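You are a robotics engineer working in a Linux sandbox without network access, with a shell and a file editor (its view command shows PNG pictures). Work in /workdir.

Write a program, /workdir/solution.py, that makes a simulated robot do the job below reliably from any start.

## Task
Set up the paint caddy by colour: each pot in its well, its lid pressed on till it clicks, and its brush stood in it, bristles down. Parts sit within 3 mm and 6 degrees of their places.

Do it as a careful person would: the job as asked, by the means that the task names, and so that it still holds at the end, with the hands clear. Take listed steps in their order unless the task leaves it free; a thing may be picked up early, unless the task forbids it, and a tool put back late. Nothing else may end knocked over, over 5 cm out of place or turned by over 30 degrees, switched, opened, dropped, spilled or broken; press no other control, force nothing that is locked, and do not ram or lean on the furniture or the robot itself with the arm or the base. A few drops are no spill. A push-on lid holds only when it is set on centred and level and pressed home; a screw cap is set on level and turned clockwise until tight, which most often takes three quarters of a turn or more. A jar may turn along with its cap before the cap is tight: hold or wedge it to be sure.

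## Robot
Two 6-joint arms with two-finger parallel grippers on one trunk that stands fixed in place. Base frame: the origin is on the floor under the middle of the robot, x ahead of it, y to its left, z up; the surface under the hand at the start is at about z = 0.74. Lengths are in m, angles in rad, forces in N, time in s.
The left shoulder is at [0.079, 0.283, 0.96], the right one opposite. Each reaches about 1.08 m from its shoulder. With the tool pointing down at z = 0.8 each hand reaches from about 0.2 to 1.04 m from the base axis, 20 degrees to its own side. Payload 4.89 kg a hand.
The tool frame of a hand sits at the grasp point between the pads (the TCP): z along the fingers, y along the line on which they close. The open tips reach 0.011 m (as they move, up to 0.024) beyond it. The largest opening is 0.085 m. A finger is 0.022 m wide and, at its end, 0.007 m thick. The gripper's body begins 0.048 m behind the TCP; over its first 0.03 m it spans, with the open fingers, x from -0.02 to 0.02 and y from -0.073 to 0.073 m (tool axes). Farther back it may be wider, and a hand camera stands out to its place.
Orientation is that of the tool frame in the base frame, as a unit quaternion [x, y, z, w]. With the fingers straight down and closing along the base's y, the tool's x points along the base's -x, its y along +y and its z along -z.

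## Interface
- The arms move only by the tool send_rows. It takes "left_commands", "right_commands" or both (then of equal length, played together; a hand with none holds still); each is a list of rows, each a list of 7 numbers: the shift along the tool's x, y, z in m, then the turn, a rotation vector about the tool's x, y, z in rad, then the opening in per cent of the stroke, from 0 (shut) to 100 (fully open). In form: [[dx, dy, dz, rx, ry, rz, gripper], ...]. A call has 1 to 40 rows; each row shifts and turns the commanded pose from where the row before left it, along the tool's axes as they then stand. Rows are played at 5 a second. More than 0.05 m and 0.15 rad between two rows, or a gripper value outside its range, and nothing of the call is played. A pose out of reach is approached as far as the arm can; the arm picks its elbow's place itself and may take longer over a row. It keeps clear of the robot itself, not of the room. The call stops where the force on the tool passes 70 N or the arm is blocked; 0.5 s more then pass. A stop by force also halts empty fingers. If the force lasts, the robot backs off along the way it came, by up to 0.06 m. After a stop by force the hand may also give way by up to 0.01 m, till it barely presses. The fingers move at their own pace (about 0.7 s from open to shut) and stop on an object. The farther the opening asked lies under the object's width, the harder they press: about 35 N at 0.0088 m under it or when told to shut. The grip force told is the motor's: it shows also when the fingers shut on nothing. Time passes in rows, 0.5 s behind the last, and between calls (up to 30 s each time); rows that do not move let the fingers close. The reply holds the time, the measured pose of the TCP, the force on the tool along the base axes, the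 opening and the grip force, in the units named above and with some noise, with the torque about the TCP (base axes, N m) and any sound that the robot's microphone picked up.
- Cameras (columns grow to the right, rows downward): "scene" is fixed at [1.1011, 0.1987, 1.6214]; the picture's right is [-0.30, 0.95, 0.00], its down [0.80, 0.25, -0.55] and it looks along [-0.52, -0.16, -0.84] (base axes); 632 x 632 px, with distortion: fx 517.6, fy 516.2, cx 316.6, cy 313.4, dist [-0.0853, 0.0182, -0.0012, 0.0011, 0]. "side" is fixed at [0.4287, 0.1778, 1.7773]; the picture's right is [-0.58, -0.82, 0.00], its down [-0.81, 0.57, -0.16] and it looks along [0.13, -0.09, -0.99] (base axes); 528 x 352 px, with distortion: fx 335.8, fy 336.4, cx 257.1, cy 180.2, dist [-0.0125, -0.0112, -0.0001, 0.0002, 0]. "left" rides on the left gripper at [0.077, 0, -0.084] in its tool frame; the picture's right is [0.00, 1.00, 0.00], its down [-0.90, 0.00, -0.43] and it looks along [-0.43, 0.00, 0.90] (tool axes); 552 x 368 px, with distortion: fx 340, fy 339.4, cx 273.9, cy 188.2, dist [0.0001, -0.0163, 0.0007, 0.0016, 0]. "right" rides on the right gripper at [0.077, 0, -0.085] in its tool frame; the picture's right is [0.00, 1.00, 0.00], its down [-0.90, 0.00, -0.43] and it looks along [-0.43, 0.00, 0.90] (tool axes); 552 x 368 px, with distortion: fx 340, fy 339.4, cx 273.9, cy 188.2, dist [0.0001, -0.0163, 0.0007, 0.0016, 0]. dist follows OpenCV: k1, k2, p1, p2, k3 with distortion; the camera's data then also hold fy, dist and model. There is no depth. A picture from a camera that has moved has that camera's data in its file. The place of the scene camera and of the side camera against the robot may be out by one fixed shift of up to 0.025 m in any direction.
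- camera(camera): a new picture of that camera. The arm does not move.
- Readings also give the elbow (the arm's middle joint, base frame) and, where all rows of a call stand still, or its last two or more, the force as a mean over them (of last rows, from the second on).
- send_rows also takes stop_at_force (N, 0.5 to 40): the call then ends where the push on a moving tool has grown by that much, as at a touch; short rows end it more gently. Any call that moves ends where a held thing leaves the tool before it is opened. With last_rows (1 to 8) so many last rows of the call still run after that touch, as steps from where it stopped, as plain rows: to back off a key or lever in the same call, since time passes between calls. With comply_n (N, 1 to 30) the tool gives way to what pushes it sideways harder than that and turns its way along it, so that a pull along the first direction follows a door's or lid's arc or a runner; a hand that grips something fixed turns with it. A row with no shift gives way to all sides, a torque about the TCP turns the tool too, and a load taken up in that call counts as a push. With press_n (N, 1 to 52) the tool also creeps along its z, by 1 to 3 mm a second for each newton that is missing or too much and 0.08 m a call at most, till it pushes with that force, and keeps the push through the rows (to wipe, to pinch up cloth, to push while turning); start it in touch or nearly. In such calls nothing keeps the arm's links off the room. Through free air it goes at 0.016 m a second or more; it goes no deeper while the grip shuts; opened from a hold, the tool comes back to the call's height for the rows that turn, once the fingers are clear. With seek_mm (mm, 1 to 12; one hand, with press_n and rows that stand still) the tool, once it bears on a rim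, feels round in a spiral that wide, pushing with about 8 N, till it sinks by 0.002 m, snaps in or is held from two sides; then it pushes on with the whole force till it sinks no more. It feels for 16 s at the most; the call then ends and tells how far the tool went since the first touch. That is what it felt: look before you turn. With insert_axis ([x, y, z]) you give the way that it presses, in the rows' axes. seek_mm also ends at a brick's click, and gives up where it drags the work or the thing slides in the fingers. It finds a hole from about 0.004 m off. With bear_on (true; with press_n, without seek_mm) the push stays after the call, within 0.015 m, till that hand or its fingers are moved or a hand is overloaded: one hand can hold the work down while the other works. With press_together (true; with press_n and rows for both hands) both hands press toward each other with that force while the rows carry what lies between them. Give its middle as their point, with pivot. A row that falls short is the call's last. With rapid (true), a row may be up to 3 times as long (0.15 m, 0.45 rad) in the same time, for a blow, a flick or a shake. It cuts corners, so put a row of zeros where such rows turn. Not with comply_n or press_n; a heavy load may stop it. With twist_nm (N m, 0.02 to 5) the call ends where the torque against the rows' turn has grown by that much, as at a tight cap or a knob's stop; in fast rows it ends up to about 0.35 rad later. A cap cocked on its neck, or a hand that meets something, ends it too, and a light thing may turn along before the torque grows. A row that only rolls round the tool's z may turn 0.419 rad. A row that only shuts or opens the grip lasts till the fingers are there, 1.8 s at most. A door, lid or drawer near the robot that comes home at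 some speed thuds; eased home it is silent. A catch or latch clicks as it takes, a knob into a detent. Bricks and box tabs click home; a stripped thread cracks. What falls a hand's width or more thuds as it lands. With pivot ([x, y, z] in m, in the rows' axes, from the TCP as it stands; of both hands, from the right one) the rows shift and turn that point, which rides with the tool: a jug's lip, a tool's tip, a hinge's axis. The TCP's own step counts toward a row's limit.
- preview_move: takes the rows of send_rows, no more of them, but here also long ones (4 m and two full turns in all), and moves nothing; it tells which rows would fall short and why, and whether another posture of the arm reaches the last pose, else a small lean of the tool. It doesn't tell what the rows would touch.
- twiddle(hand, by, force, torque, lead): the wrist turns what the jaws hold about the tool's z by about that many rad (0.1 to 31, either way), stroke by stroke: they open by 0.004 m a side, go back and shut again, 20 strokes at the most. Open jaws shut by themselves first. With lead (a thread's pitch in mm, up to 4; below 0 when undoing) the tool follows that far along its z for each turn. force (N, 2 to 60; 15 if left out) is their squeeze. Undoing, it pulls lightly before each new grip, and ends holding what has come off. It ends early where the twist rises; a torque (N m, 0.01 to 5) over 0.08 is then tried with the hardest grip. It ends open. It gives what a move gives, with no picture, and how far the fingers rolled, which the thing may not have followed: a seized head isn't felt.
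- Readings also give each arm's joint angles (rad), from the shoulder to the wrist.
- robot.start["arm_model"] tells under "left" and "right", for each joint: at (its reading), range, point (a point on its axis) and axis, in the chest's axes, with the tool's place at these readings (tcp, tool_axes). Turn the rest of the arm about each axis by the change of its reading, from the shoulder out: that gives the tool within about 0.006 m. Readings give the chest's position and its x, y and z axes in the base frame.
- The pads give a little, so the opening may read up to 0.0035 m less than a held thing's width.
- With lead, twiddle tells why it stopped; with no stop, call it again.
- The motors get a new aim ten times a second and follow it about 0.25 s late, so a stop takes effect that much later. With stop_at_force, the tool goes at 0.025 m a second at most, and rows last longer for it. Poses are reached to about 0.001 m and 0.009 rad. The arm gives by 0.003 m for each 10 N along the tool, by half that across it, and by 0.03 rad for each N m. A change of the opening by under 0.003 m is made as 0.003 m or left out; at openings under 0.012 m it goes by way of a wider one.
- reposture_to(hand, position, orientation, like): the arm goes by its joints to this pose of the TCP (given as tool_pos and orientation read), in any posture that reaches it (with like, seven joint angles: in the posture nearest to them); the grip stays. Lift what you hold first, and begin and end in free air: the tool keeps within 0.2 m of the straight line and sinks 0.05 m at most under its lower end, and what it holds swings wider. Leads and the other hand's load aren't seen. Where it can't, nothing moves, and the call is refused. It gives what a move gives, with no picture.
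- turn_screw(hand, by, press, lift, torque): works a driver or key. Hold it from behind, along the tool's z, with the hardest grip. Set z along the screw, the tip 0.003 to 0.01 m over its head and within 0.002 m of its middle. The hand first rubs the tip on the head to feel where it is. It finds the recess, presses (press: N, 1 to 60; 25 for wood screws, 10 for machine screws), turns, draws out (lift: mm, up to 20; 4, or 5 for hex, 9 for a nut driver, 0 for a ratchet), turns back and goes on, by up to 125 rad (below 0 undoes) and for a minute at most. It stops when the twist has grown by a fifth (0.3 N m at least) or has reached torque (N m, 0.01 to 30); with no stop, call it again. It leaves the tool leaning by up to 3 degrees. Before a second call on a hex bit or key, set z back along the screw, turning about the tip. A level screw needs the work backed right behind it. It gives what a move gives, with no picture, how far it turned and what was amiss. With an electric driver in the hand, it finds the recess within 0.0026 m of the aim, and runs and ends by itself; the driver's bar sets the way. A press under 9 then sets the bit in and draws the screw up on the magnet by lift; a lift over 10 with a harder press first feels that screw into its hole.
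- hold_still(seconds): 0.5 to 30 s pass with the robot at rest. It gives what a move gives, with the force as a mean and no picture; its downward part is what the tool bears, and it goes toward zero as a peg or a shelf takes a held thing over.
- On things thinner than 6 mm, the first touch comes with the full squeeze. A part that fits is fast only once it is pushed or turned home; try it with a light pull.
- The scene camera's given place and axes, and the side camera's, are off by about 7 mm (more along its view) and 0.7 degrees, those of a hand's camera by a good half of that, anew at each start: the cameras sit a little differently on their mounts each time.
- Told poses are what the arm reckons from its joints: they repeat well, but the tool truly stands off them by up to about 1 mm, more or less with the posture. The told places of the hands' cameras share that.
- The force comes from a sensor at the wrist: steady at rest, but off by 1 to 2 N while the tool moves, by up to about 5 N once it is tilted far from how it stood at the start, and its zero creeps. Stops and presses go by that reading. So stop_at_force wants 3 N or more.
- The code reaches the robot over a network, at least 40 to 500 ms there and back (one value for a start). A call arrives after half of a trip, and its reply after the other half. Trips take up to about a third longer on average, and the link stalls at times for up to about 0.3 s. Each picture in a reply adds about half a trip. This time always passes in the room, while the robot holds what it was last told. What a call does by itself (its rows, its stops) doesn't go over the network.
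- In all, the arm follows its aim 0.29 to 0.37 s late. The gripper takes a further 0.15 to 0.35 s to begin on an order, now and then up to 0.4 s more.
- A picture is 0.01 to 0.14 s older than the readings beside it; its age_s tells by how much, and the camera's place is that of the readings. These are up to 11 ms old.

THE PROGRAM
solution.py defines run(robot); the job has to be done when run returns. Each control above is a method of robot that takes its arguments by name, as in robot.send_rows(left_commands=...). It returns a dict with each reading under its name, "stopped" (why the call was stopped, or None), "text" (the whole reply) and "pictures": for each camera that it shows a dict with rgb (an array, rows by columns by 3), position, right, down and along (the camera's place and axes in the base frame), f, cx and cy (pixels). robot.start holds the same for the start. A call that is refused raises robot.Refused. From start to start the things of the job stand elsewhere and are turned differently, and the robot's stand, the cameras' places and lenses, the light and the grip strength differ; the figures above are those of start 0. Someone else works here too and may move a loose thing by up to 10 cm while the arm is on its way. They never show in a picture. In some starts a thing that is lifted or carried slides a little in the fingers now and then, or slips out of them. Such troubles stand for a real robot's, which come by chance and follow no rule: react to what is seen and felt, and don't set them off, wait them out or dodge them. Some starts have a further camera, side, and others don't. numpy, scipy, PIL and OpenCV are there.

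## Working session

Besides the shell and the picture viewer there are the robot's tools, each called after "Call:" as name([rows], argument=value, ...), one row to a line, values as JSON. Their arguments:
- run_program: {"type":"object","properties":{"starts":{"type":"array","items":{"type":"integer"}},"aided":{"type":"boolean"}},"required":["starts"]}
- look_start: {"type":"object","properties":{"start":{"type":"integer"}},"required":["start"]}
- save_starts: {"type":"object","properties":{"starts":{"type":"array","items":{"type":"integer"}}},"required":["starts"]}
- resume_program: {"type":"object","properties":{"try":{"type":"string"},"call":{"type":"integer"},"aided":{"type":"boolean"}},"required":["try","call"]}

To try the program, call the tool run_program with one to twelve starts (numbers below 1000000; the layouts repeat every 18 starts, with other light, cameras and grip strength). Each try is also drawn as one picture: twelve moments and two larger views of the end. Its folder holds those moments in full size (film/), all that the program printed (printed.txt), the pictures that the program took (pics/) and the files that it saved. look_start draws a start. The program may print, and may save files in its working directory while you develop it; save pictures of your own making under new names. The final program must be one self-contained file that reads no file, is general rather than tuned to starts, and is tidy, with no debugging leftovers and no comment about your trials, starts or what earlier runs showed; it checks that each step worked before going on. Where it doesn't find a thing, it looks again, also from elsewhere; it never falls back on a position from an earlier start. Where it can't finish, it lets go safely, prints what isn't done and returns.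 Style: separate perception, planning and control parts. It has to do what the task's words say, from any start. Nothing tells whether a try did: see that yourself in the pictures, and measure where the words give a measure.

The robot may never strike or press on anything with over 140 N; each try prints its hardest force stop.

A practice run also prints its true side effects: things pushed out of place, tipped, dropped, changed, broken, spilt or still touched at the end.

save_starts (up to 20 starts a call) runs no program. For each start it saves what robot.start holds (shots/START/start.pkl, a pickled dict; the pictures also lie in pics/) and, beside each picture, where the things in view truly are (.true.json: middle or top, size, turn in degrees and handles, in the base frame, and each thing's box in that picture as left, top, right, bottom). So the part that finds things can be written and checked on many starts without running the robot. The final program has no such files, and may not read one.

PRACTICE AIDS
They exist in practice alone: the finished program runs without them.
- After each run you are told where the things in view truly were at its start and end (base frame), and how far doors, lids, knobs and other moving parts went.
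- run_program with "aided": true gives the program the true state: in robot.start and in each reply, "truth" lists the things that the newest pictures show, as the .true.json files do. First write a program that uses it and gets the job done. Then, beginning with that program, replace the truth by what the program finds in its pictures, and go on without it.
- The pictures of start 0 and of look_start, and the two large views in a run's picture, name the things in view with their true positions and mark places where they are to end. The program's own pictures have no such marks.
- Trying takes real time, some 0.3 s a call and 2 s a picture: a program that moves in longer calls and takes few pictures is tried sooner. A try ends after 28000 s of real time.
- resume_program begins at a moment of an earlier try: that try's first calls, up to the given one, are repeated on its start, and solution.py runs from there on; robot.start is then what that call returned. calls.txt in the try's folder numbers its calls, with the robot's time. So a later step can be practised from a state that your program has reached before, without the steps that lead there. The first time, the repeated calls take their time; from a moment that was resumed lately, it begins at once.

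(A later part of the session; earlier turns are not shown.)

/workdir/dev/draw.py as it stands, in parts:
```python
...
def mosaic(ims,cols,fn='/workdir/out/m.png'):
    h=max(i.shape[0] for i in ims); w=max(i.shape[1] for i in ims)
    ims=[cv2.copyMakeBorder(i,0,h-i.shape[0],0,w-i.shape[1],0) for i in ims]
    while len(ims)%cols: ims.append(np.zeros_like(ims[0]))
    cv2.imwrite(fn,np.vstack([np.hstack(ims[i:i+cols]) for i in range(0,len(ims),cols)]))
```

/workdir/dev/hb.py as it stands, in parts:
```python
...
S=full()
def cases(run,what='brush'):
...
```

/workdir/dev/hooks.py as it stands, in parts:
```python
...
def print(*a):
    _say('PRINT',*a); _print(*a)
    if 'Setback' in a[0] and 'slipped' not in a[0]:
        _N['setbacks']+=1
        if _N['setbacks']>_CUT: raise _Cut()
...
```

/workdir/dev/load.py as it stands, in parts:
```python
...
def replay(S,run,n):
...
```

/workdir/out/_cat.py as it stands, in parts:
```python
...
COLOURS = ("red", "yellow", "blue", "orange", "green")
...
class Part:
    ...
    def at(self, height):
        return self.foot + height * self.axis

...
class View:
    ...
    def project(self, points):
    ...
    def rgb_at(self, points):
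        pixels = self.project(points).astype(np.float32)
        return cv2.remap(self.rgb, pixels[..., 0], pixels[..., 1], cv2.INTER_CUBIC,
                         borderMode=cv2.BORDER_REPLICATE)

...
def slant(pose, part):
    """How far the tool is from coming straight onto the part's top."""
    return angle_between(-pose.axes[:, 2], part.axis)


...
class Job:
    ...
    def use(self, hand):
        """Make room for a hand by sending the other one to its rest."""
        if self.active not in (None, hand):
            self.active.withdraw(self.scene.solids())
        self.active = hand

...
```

```bash
cd /workdir; cat dev/hooks.py; cat dev/hb.py; cat dev/load.py; cat dev/draw.py; cat dev/tr.sh; cat dev/ed.py; cat build.sh
```

```text
# ---------------- DEV HOOKS ----------------
import pickle as _pk, traceback as _tb, time as _tm
_CUT=10; _SEED=1; _DROP={}
_LOG=[]; _TXT=[]; _TRUTH={}
def _say(*a): _TXT.append(' '.join(str(x) for x in a))
def _mm(v): return np.round(np.asarray(v)*1e3,1).tolist()
_NAME={'pot':'paint pot','lid':'funnel lid','brush':'chubby brush'}
def _err(p):
    t=_TRUTH.get(f'{p.colour} {_NAME[p.shape.name]}')
    return '' if t is None else f"err {_mm(p.middle-t['centre'])} true_tilt {t['tilt']}"
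class _R:
    def __init__(s,r): s.r=r; s.start=r.start; s.Refused=r.Refused; s.n=0; s.t=0
    def send_rows(s,**k):
        r=s.r.send_rows(**k); s.n+=1; s.t=r['time']
        h='left' if 'left_commands' in k else 'right'; rows=np.array(k[h+'_commands'])
        heard=[l for l in r['text'].splitlines() if l.startswith('heard')]
        _say(f"  #{s.n} t{r['time']:.0f} {h[0]} n{len(rows)} d{_mm(np.linalg.norm(rows[:,:3].sum(0)))} g{rows[-1,6]:.0f}",{a:b for a,b in k.items() if 'commands' not in a} or '', 'pos',r[h+'_tool_pos'],'F',r[h+'_ft_force'],'w',r[h+'_width'],r[h+'_grasp_force'],*heard,(r['stopped'] or '').replace('the force on the tool changed by as much as was asked','FORCE').split(';')[0])
        for t in r.get('truth') or []: _TRUTH[t['name']]=t
        return r
    def camera(s,**k):
        r=s.r.camera(**k); s.n+=1; _say(f"  #{s.n} cam",k['camera'],*[l for l in r['text'].splitlines() if l.startswith('heard')])
        for t in r.get('truth') or []: _TRUTH[t['name']]=t
        return r
    def __getattr__(s,n): return getattr(s.r,n)
def _wrap(cls,name,after=None,before=True):
    f=getattr(cls,name)
    def g(self,*a,**k):
        if before: _say(name,*[str(x) if isinstance(x,Part) else (x[1]+' '+x[0].name if isinstance(x,tuple) and x and isinstance(x[0],Shape) else getattr(x,'side','')) for x in a])
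        out=f(self,*a,**k)
        if after: after(self,out,*a)
        return out
    setattr(cls,name,g)
def _looked(h,v): _LOG.append(dict(n=h.robot.n,side=h.side,pose=(h.pose.position,np.array(h.pose.axes)),width=h.width,mount=h.mount,white=v.white,truth=dict(_TRUTH),held=h.held and (h.held.shape.name,h.held.colour,h.held.foot,h.held.axis)))
_wrap(Hand,'look',_looked,False)
_wrap(Hand,'look_at_held',lambda h,v:_say('   held in tool',_mm(h.pose.to_tool(h.held.at(h.held.shape.grip_height)[None])[0]),'tilt',round(float(np.degrees(h.held.tilt)),1),_err(h.held)),False)
def _surveyed(j,out,*a):
    c=j.scene.card; _say('   loose',len(j.scene.loose),'wells',len(j.scene.wells),'card',c and (c.centre.round(3).tolist(),c.axes[:,2].round(2).tolist(),np.round(c.half_size,3).tolist()))
_wrap(Job,'survey',lambda j,o:_say('   endsurvey'))
_wrap(Job,'begin',_surveyed)
_wrap(Job,'calibrate',lambda j,o,h:_say('   mount',_mm(h.mount),'ring z',round(j.scene.wells['red'][2],4)))
def _hovered(j,o,key):
    h,g=o; _say('   grip',h.side,'lean',round(float(np.degrees(np.arccos(min(1,-g.axes[2,2]))))),'roll',round(float(h.arm.posture(g)[1]),2),'gap',_mm(h.arm.clearance(g,hand_spheres(h.width),j.scene.solids(key))),_err(j.scene.loose[key]))
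_wrap(Job,'hover',_hovered)
def _aimed(j,g,h):
    s=j.scene.top_shape(g.colour); _say('   goal',g.foot.round(4).tolist(),_err(Part(s,g.colour,level(g.foot)+(TABLE_Z+s.seat)*UP)) if s else '')
_wrap(Job,'aim',_aimed)
_wrap(Job,'line_up',lambda j,o,h,g:_say('   lined up: foot-goal',_mm(h.held.foot-g.foot),'tilt',round(float(np.degrees(h.held.tilt)),1)),False)
def _tr(k):
    t=_TRUTH.get(f'{k[1]} {_NAME[k[0].name]}'); return t and (t['centre'],'tilt',t['tilt'],'yaw',t.get('yaw'))
_wrap(Job,'look_round',lambda j,o,*a:_say('   looked',a[0].round(3).tolist(),len(o)),False)
def _plan(j,o,part,plan):
    if plan is plan_retrieval:
        h,g,put,rest=o; _say('   retrieval',h.side,'lean',round(float(np.degrees(angle_between(g.axes[:,2],-UP)))),'slant',round(float(np.degrees(slant(g,part)))),'then',rest and (rest.middle.round(3).tolist(),round(float(np.degrees(rest.tilt)))))
_wrap(Job,'choose_hand',_plan,False)
for _n in ('install','insert','click_on','confirm','find_caddy','search','retrieve','set_down','put_back','inspect'): _wrap(Job,_n)
_wrap(Scene,'note',lambda s,o,p:_say('   noted',p,p.middle.round(3),p.axis.round(2),'astray' if p.key in s.astray else 'loose' if p.key in s.loose else 'placed',_err(p)),False)
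_wrap(Scene,'find_roughly',lambda s,o,v,k:_say('   rough',[q.round(3).tolist() for q in o],'truth',_tr(k)),False)
_fp=fit_part; _LAST=[]
def fit_part(*a,**k):
    s=_fp(*a,**k); _LAST[:]=[s]+_LAST[:3]; return s
def _sg(s): return f'o{s.outline:.2f} m{s.mouth:.2f} x{s.mouth_missing:.2f} tilt {np.degrees(s.part.tilt):.1f} {_err(s.part)}'
_wrap(Scene,'shows_placed',lambda s,o,v,g:_say('   placed?',g,o,len(v),*([_err(g)] if g.shape is BRUSH else [_sg(_LAST[0]),'off',_mm(_LAST[0].part.middle-g.middle)])),False)
_wrap(Scene,'find_exactly',lambda s,o,*a:_say('   exactly',o,'truth',_tr(a[1])),False)
_wrap(Job,'grasp',lambda j,o,h,p,g:_say('   grasped',_sg(_LAST[0])[:26],'slant',round(float(np.degrees(slant(g,p))))),False)
_print=print
_N={'setbacks':0}
class _Cut(BaseException): pass
def print(*a):
    _say('PRINT',*a); _print(*a)
    if 'Setback' in a[0] and 'slipped' not in a[0]:
        _N['setbacks']+=1
        if _N['setbacks']>_CUT: raise _Cut()
_rng=np.random.default_rng(_SEED); _DROPPED=set()
_aim=Job.aim
def _aim_drop(j,h):
    key=h.held.key
    if key not in _DROPPED and _rng.random()<_DROP.get(key[0].name,0):
        _DROPPED.add(key); tr=h.travel
        def travel(goal,solids):
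            del h.travel
            cs=[h.pose]+plan_route(h.arm,h.pose,goal,h.width,h.held,solids)
            ls=np.cumsum([0]+[norm(a.position-b.position) for a,b in zip(cs,cs[1:])]); at=_rng.uniform(0.05,1)*ls[-1]
            for i in range(1,len(cs)):
                if ls[i]<at:
                    if not h.is_at(cs[i],.002,.015): h.move(cs[i])
                    continue
                p=h.arm.sweep(h.pose,cs[i],0.03); n=len(p.position)-1
                k=int((at-ls[i-1])/(ls[i]-ls[i-1])*n)
                inv=np.swapaxes(p.axes[:-1],1,2); st=np.c_[(inv@np.diff(p.position,axis=0)[...,None])[...,0],vector_of(inv@p.axes[1:])][:min(k+4,40)]
                op=opening_for(h.held,h.pose.axes)
                rows=[[*map(float,s),0 if m<k else 100*op/FULL_OPENING] for m,s in enumerate(st)]
                h._read(h.robot.send_rows(**{h.side+'_commands':rows})); part,h.held=h.held,None; h.opening=op
                _say('   DROPPED',part,'near',part.foot.round(3))
                raise Lost(part,'has slipped (practice drop)')
        h.travel=travel
    _DROPPED.add(key)
    return _aim(j,h)
Job.aim=_aim_drop
_run=run
def run(robot):
    global _rng
    _rng=np.random.default_rng([_SEED,int(1e4*abs(robot.start['left_tool_pos'][0]))])
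    r=_R(robot); t0=_tm.process_time()
    try: _run(r)
    except _Cut: _print('cut off')
    except BaseException:
        _say(_tb.format_exc()); _print(_tb.format_exc()[-600:])
    _print('calls',r.n,'robot time',r.t,'cpu',round(_tm.process_time()-t0))
    open('trace.txt','w').write('\n'.join(_TXT)+'\n'); _pk.dump(_LOG,open('views.pkl','wb'))
"""held-brush test set"""
from load import *; from draw import *
import re
S=full()
def cases(run,what='brush'):
    n=None; out=[]; cur=None
    for l in open(f'/workdir/runs/{run}/trace.txt'):
        m=re.match(r'  #(\d+) cam',l)
        if m: n=int(m[1])
        m=re.match(r'install (\w+) (\w+)',l)
        if m: cur=m[2]; first=True
        if l.startswith('   grasped'): first=True
        if l.startswith('   held in tool') and cur==what: out.append((run,n,first)); first=False
    return out
def true_held(v,held,tr):
    """true pose: from the true middle, assuming the axis passes through the grip line's plane"""
    t=tr[f'{held.colour} {NAME[held.shape.name]}']; return np.array(t['centre']),t['tilt']
if __name__=='__main__':
    ims=[]
    for s in sys.argv[1:]:
        for run,n,first in cases(f'018_start{s}'):
            if not first: continue
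            v,held,tr=replay(S,run,n); c,tilt=true_held(v,held,tr)
            f=S.find_held(v,held)
            e=(f.middle-c)*1e3
            if S.norm(e)>4:
                print(run,n,held.colour,'before',((held.middle-c)*1e3).round(1),'after',e.round(1),round(np.degrees(f.tilt),1),tilt)
                ims.append(overlay(S,v,[(held,(255,0,0)),(f,(255,0,255))],sc=3,pad=22))
    mosaic(ims[:12],6)
import pickle, glob, json, sys, time
import numpy as np
def load_src(*names):
    g={}
    src=''.join(open(f'/workdir/src/{n}.py').read() for n in names)
    open('/workdir/out/_cat.py','w').write(src)
    sys.path.insert(0,'/workdir/out')
    import importlib, _cat
    return _cat
def truth(s):
    th={}
    for f in glob.glob(f'/workdir/shots/{s}/pics/*.true.json'):
        for t in json.load(open(f))['things']: th[t['name']]=t
    return th
NAME={'pot':'paint pot','lid':'funnel lid','brush':'chubby brush'}
W={'red':(-.088,.038),'yellow':(0,.038),'blue':(.088,.038),'orange':(-.044,-.037),'green':(.044,-.037)}
def true_wells(th):
    c=th['paint caddy']; a=np.radians(c['yaw']); R=np.array([[np.cos(a),-np.sin(a)],[np.sin(a),np.cos(a)]])
    return {k:np.r_[np.array(c['centre'][:2])+R@v,0.766] for k,v in W.items()}
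_C={}
def replay(S,run,n):
    import cv2
    if run not in _C: _C[run]=pickle.load(open(f'/workdir/runs/{run}/views.pkl','rb'))
    e=[e for e in _C[run] if e['n']==n][0]
    fs=sorted(glob.glob(f'/workdir/runs/{run}/pics/*_{e["side"]}.png'),key=lambda f:int(f.split('/')[-1].split('_')[0]))
    k=[x['n'] for x in _C[run] if x['side']==e['side']]
    f=fs[len(fs)-len(k)+k.index(n)]
    pic=json.load(open(f[:-4]+'.json')); pic['rgb']=cv2.imread(f)[...,::-1]
    v=S.View(pic,S.Pose(*e['pose']),e['width'],e['mount'],e['white']); v.file=f
    held=e['held'] and S.Part({s.name:s for s in S.STACK}[e['held'][0]],*e['held'][1:])
    return v,held,e['truth']
def true_part(S,truth,shape,c):
    t=truth[f'{c} {NAME[shape.name]}']; return S.Part(shape,c,np.array(t['centre'])-[0,0,shape.height/2])
def full():
    return load_src('a_model','b_see','c_plan','d_control')
PAL=np.array([[255,0,0],[255,255,0],[0,0,255],[255,140,0],[0,200,0],[150,110,70],[200,200,200],[40,40,40]],np.uint8)
def show(S,v,parts=(),labels=True):
    import cv2
    im=np.ascontiguousarray((np.sqrt((v.rgb/1.5).clip(0,1))*255).astype(np.uint8)[...,::-1])
    for p in parts:
        for fn in [S.outline_edges]+[S.mouth_edges]*bool(p.shape.mouths):
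            e=fn(p.shape,p.foot[None],p.axis[None],v.eye,48)
            for q in v.project(e.points[e.valid]): cv2.circle(im,tuple(np.rint(q*8).astype(int)),7,(255,0,255),-1,cv2.LINE_AA,3)
    return np.hstack([im,PAL[v.labels][...,::-1]]) if labels else im
import numpy as np, cv2
def overlay(S,v,parts,sc=4,pad=14,gain=None):
    pts=[]
    for p,col in parts:
        for fn in [S.outline_edges]+[S.mouth_edges]*bool(p.shape.mouths):
            e=fn(p.shape,p.foot[None],p.axis[None],v.eye,64); pts+=[(q,col) for q in v.project(e.points[e.valid])]
    a=np.array([q for q,_ in pts]); lo=np.maximum(a.min(0)-pad,0).astype(int); hi=np.minimum(a.max(0)+pad,[552,368]).astype(int)
    c=v.rgb[lo[1]:hi[1],lo[0]:hi[0]]
    im=(np.sqrt((c/ (gain or np.percentile(c,99))).clip(0,1))*255).astype(np.uint8)
    im=np.ascontiguousarray(cv2.resize(im,None,fx=sc,fy=sc,interpolation=cv2.INTER_CUBIC)[...,::-1])
    for q,col in pts: cv2.circle(im,tuple(np.rint(((q-lo+.5)*sc-.5)*8).astype(int)),10,col,-1,cv2.LINE_AA,3)
    return im
def mosaic(ims,cols,fn='/workdir/out/m.png'):
    h=max(i.shape[0] for i in ims); w=max(i.shape[1] for i in ims)
    ims=[cv2.copyMakeBorder(i,0,h-i.shape[0],0,w-i.shape[1],0) for i in ims]
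    while len(ims)%cols: ims.append(np.zeros_like(ims[0]))
    cv2.imwrite(fn,np.vstack([np.hstack(ims[i:i+cols]) for i in range(0,len(ims),cols)]))
#!/bin/bash
# compact trace: skip survey internals and plain moves
awk '/^survey/{s=1;print} /^   endsurvey/{s=0;next} !s' /workdir/runs/$1/trace.txt | grep -v -E "^  #.* cam [a-z]*$" | grep -E -v "^  #[0-9]+ t[0-9]+ [lr] n[0-9]+ d[0-9.]+ g[0-9]+  pos .* [0-9.]+ $" | grep -v -E "stop_at_force': 5\} pos .* [0-9.]+ $" | sed -e "s/stopped in row \([0-9]*\) ([a-z]* hand):/STOP r\1/" -e "s/{'stop_at_force': \([0-9]*\)}/sf\1/" | cut -c1-${2:-150}
A='/workdir/src/a_model.py';B='/workdir/src/b_see.py';C='/workdir/src/c_plan.py';D='/workdir/src/d_control.py';H='/workdir/dev/hooks.py'
def sub(f,a,b,n=1):
    s=open(f).read(); assert s.count(a)>=1,(f,a); open(f,'w').write(s.replace(a,b,n))
def between(f,a,b,new):
    s=open(f).read(); i=s.index(a); j=s.index(b,i); open(f,'w').write(s[:i]+new+s[j:])
#!/bin/bash
# usage: build.sh [dev [cut seed dropdict]]
cd /workdir
cat src/a_model.py src/b_see.py src/c_plan.py src/d_control.py > solution.py
if [ "$1" = dev ]; then sed "s/^_CUT=10; _SEED=1; _DROP={}/_CUT=${2:-10}; _SEED=${3:-1}; _DROP=dict(${4})/" dev/hooks.py >> solution.py; fi
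python -c "import ast;ast.parse(open('solution.py').read())" && wc -l solution.py
```

```bash
cd /workdir/dev; cat > hb2.py <<'E'
from hb import *
import cv2
ims=[]
for s in (36,37,39,40,43,45):
    cs=[c for c in cases(f'018_start{s}') if c[2]]
    for run,n,first in cs:
        v,held,tr=replay(S,run,n)
        if held.colour!=('yellow' if s%2 else 'orange') and not (s==45 and held.colour=='blue'): continue
        print(run,n,held.colour,np.degrees(S.slant(v.tool,held)).round())
        im=cv2.imread(v.file)
        p=v.project(held.at(np.array([0,0.142])[:,None]))
        lo=np.maximum(p.min(0)-[70,35],0).astype(int); hi=np.minimum(p.max(0)+[70,45],[552,368]).astype(int)
        ims.append(cv2.resize(im[lo[1]:hi[1],lo[0]:hi[0]],None,fx=3,fy=3,interpolation=cv2.INTER_CUBIC))
mosaic(ims[:8],4)
E
python hb2.py
```

```text
018_start36 514 orange 3.0
018_start36 832 orange 4.0
018_start37 396 yellow 2.0
018_start39 460 yellow 3.0
018_start40 485 orange 0.0
018_start43 444 yellow 2.0
018_start45 371 blue 8.0
018_start45 424 yellow 2.0
```

View /workdir/out/m.png

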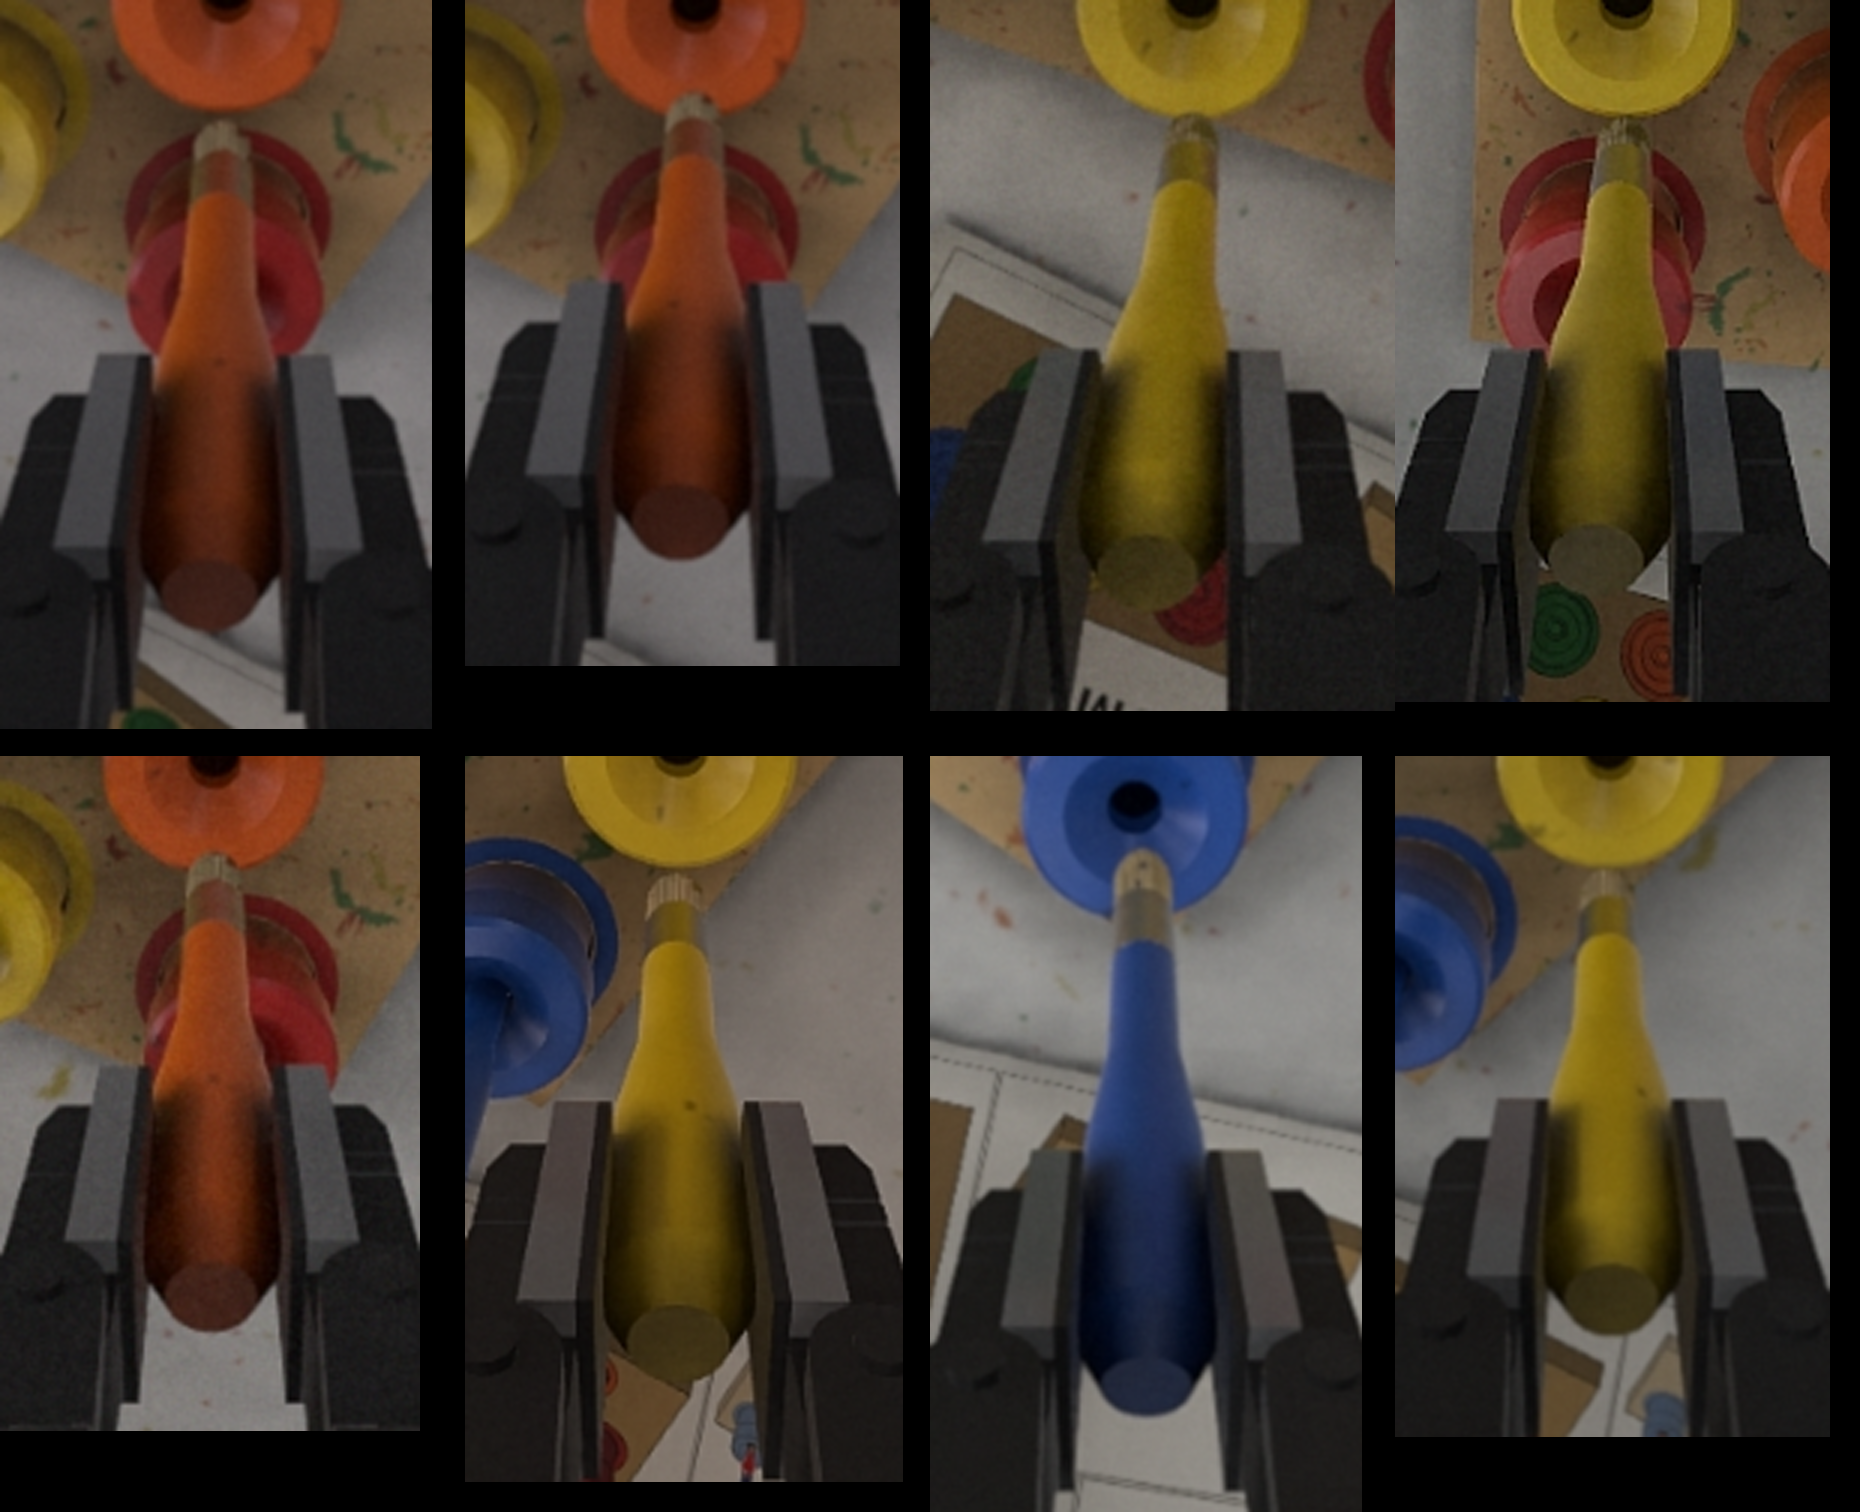

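```bash
cd /workdir/dev; cat > hb3.py <<'E'
from hb import *
import cv2
import matplotlib; matplotlib.use('Agg'); import matplotlib.pyplot as plt
allc=[c for s in range(36,48) for c in cases(f'018_start{s}')]
print(len(allc),sum(c[2] for c in allc))
fig,ax=plt.subplots(5,2,figsize=(18,14))
for run,n,first in allc:
    if not first: continue
    v,held,tr=replay(S,run,n)
    hs=np.arange(-0.03,0.17,0.0005)
    strip=held.at(hs[:,None,None])+np.outer(np.linspace(-0.002,0.002,5),v.tool.axes[:,1])
    rgb=v.rgb_at(strip)
    ch=np.median(np.ptp(rgb,axis=2),axis=1)
    i=S.COLOURS.index(held.colour)
    ax[i,0].plot(hs,ch,lw=.7); ax[i,1].plot(hs,np.median(rgb.min(axis=2),axis=1),lw=.7)
print(tr['red chubby brush'])
plt.tight_layout(); plt.savefig('/workdir/out/m.png')
E
python hb3.py
```

```text
Traceback (most recent call last):
  File "/workdir/dev/hb3.py", line 3, in <module>
    import matplotlib; matplotlib.use('Agg'); import matplotlib.pyplot as plt
    ^^^^^^^^^^^^^^^^^
ModuleNotFoundError: No module named 'matplotlib'
```

```bash
cd /workdir/dev; cat > hb3.py <<'E'
from hb import *
import cv2
allc=[c for s in range(36,48) for c in cases(f'018_start{s}')]
print(len(allc),sum(c[2] for c in allc))
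rows={c:[] for c in S.COLOURS}
for run,n,first in allc:
    if not first: continue
    v,held,tr=replay(S,run,n)
    hs=np.arange(-0.03,0.165,0.00025)
    strip=held.at(hs[:,None,None])+np.outer(np.linspace(-0.003,0.003,13),v.tool.axes[:,1])
    rgb=v.rgb_at(strip)
    ch=np.ptp(rgb,axis=2)
    a=(np.sqrt((rgb/1.4).clip(0,1))*255).astype(np.uint8)[...,::-1].transpose(1,0,2)
    b=np.repeat((np.sqrt((ch/1.2).clip(0,1))*255).astype(np.uint8).T[...,None],3,2)
    rows[held.colour].append(np.hstack([a,b]))
print(tr['red chubby brush'])
cv2.imwrite('/workdir/out/m.png',np.vstack([np.vstack([r,0*r[:1]]) for c in rows for r in rows[c]]))
E
python hb3.py
```

```text
330 70
{'name': 'red chubby brush', 'centre': [0.801, -0.01, 0.821], 'size': [0.017, 0.017, 0.142], 'yaw': -144.0, 'tilt': 0, 'foot_top_z': [0.75, 0.892]}
```

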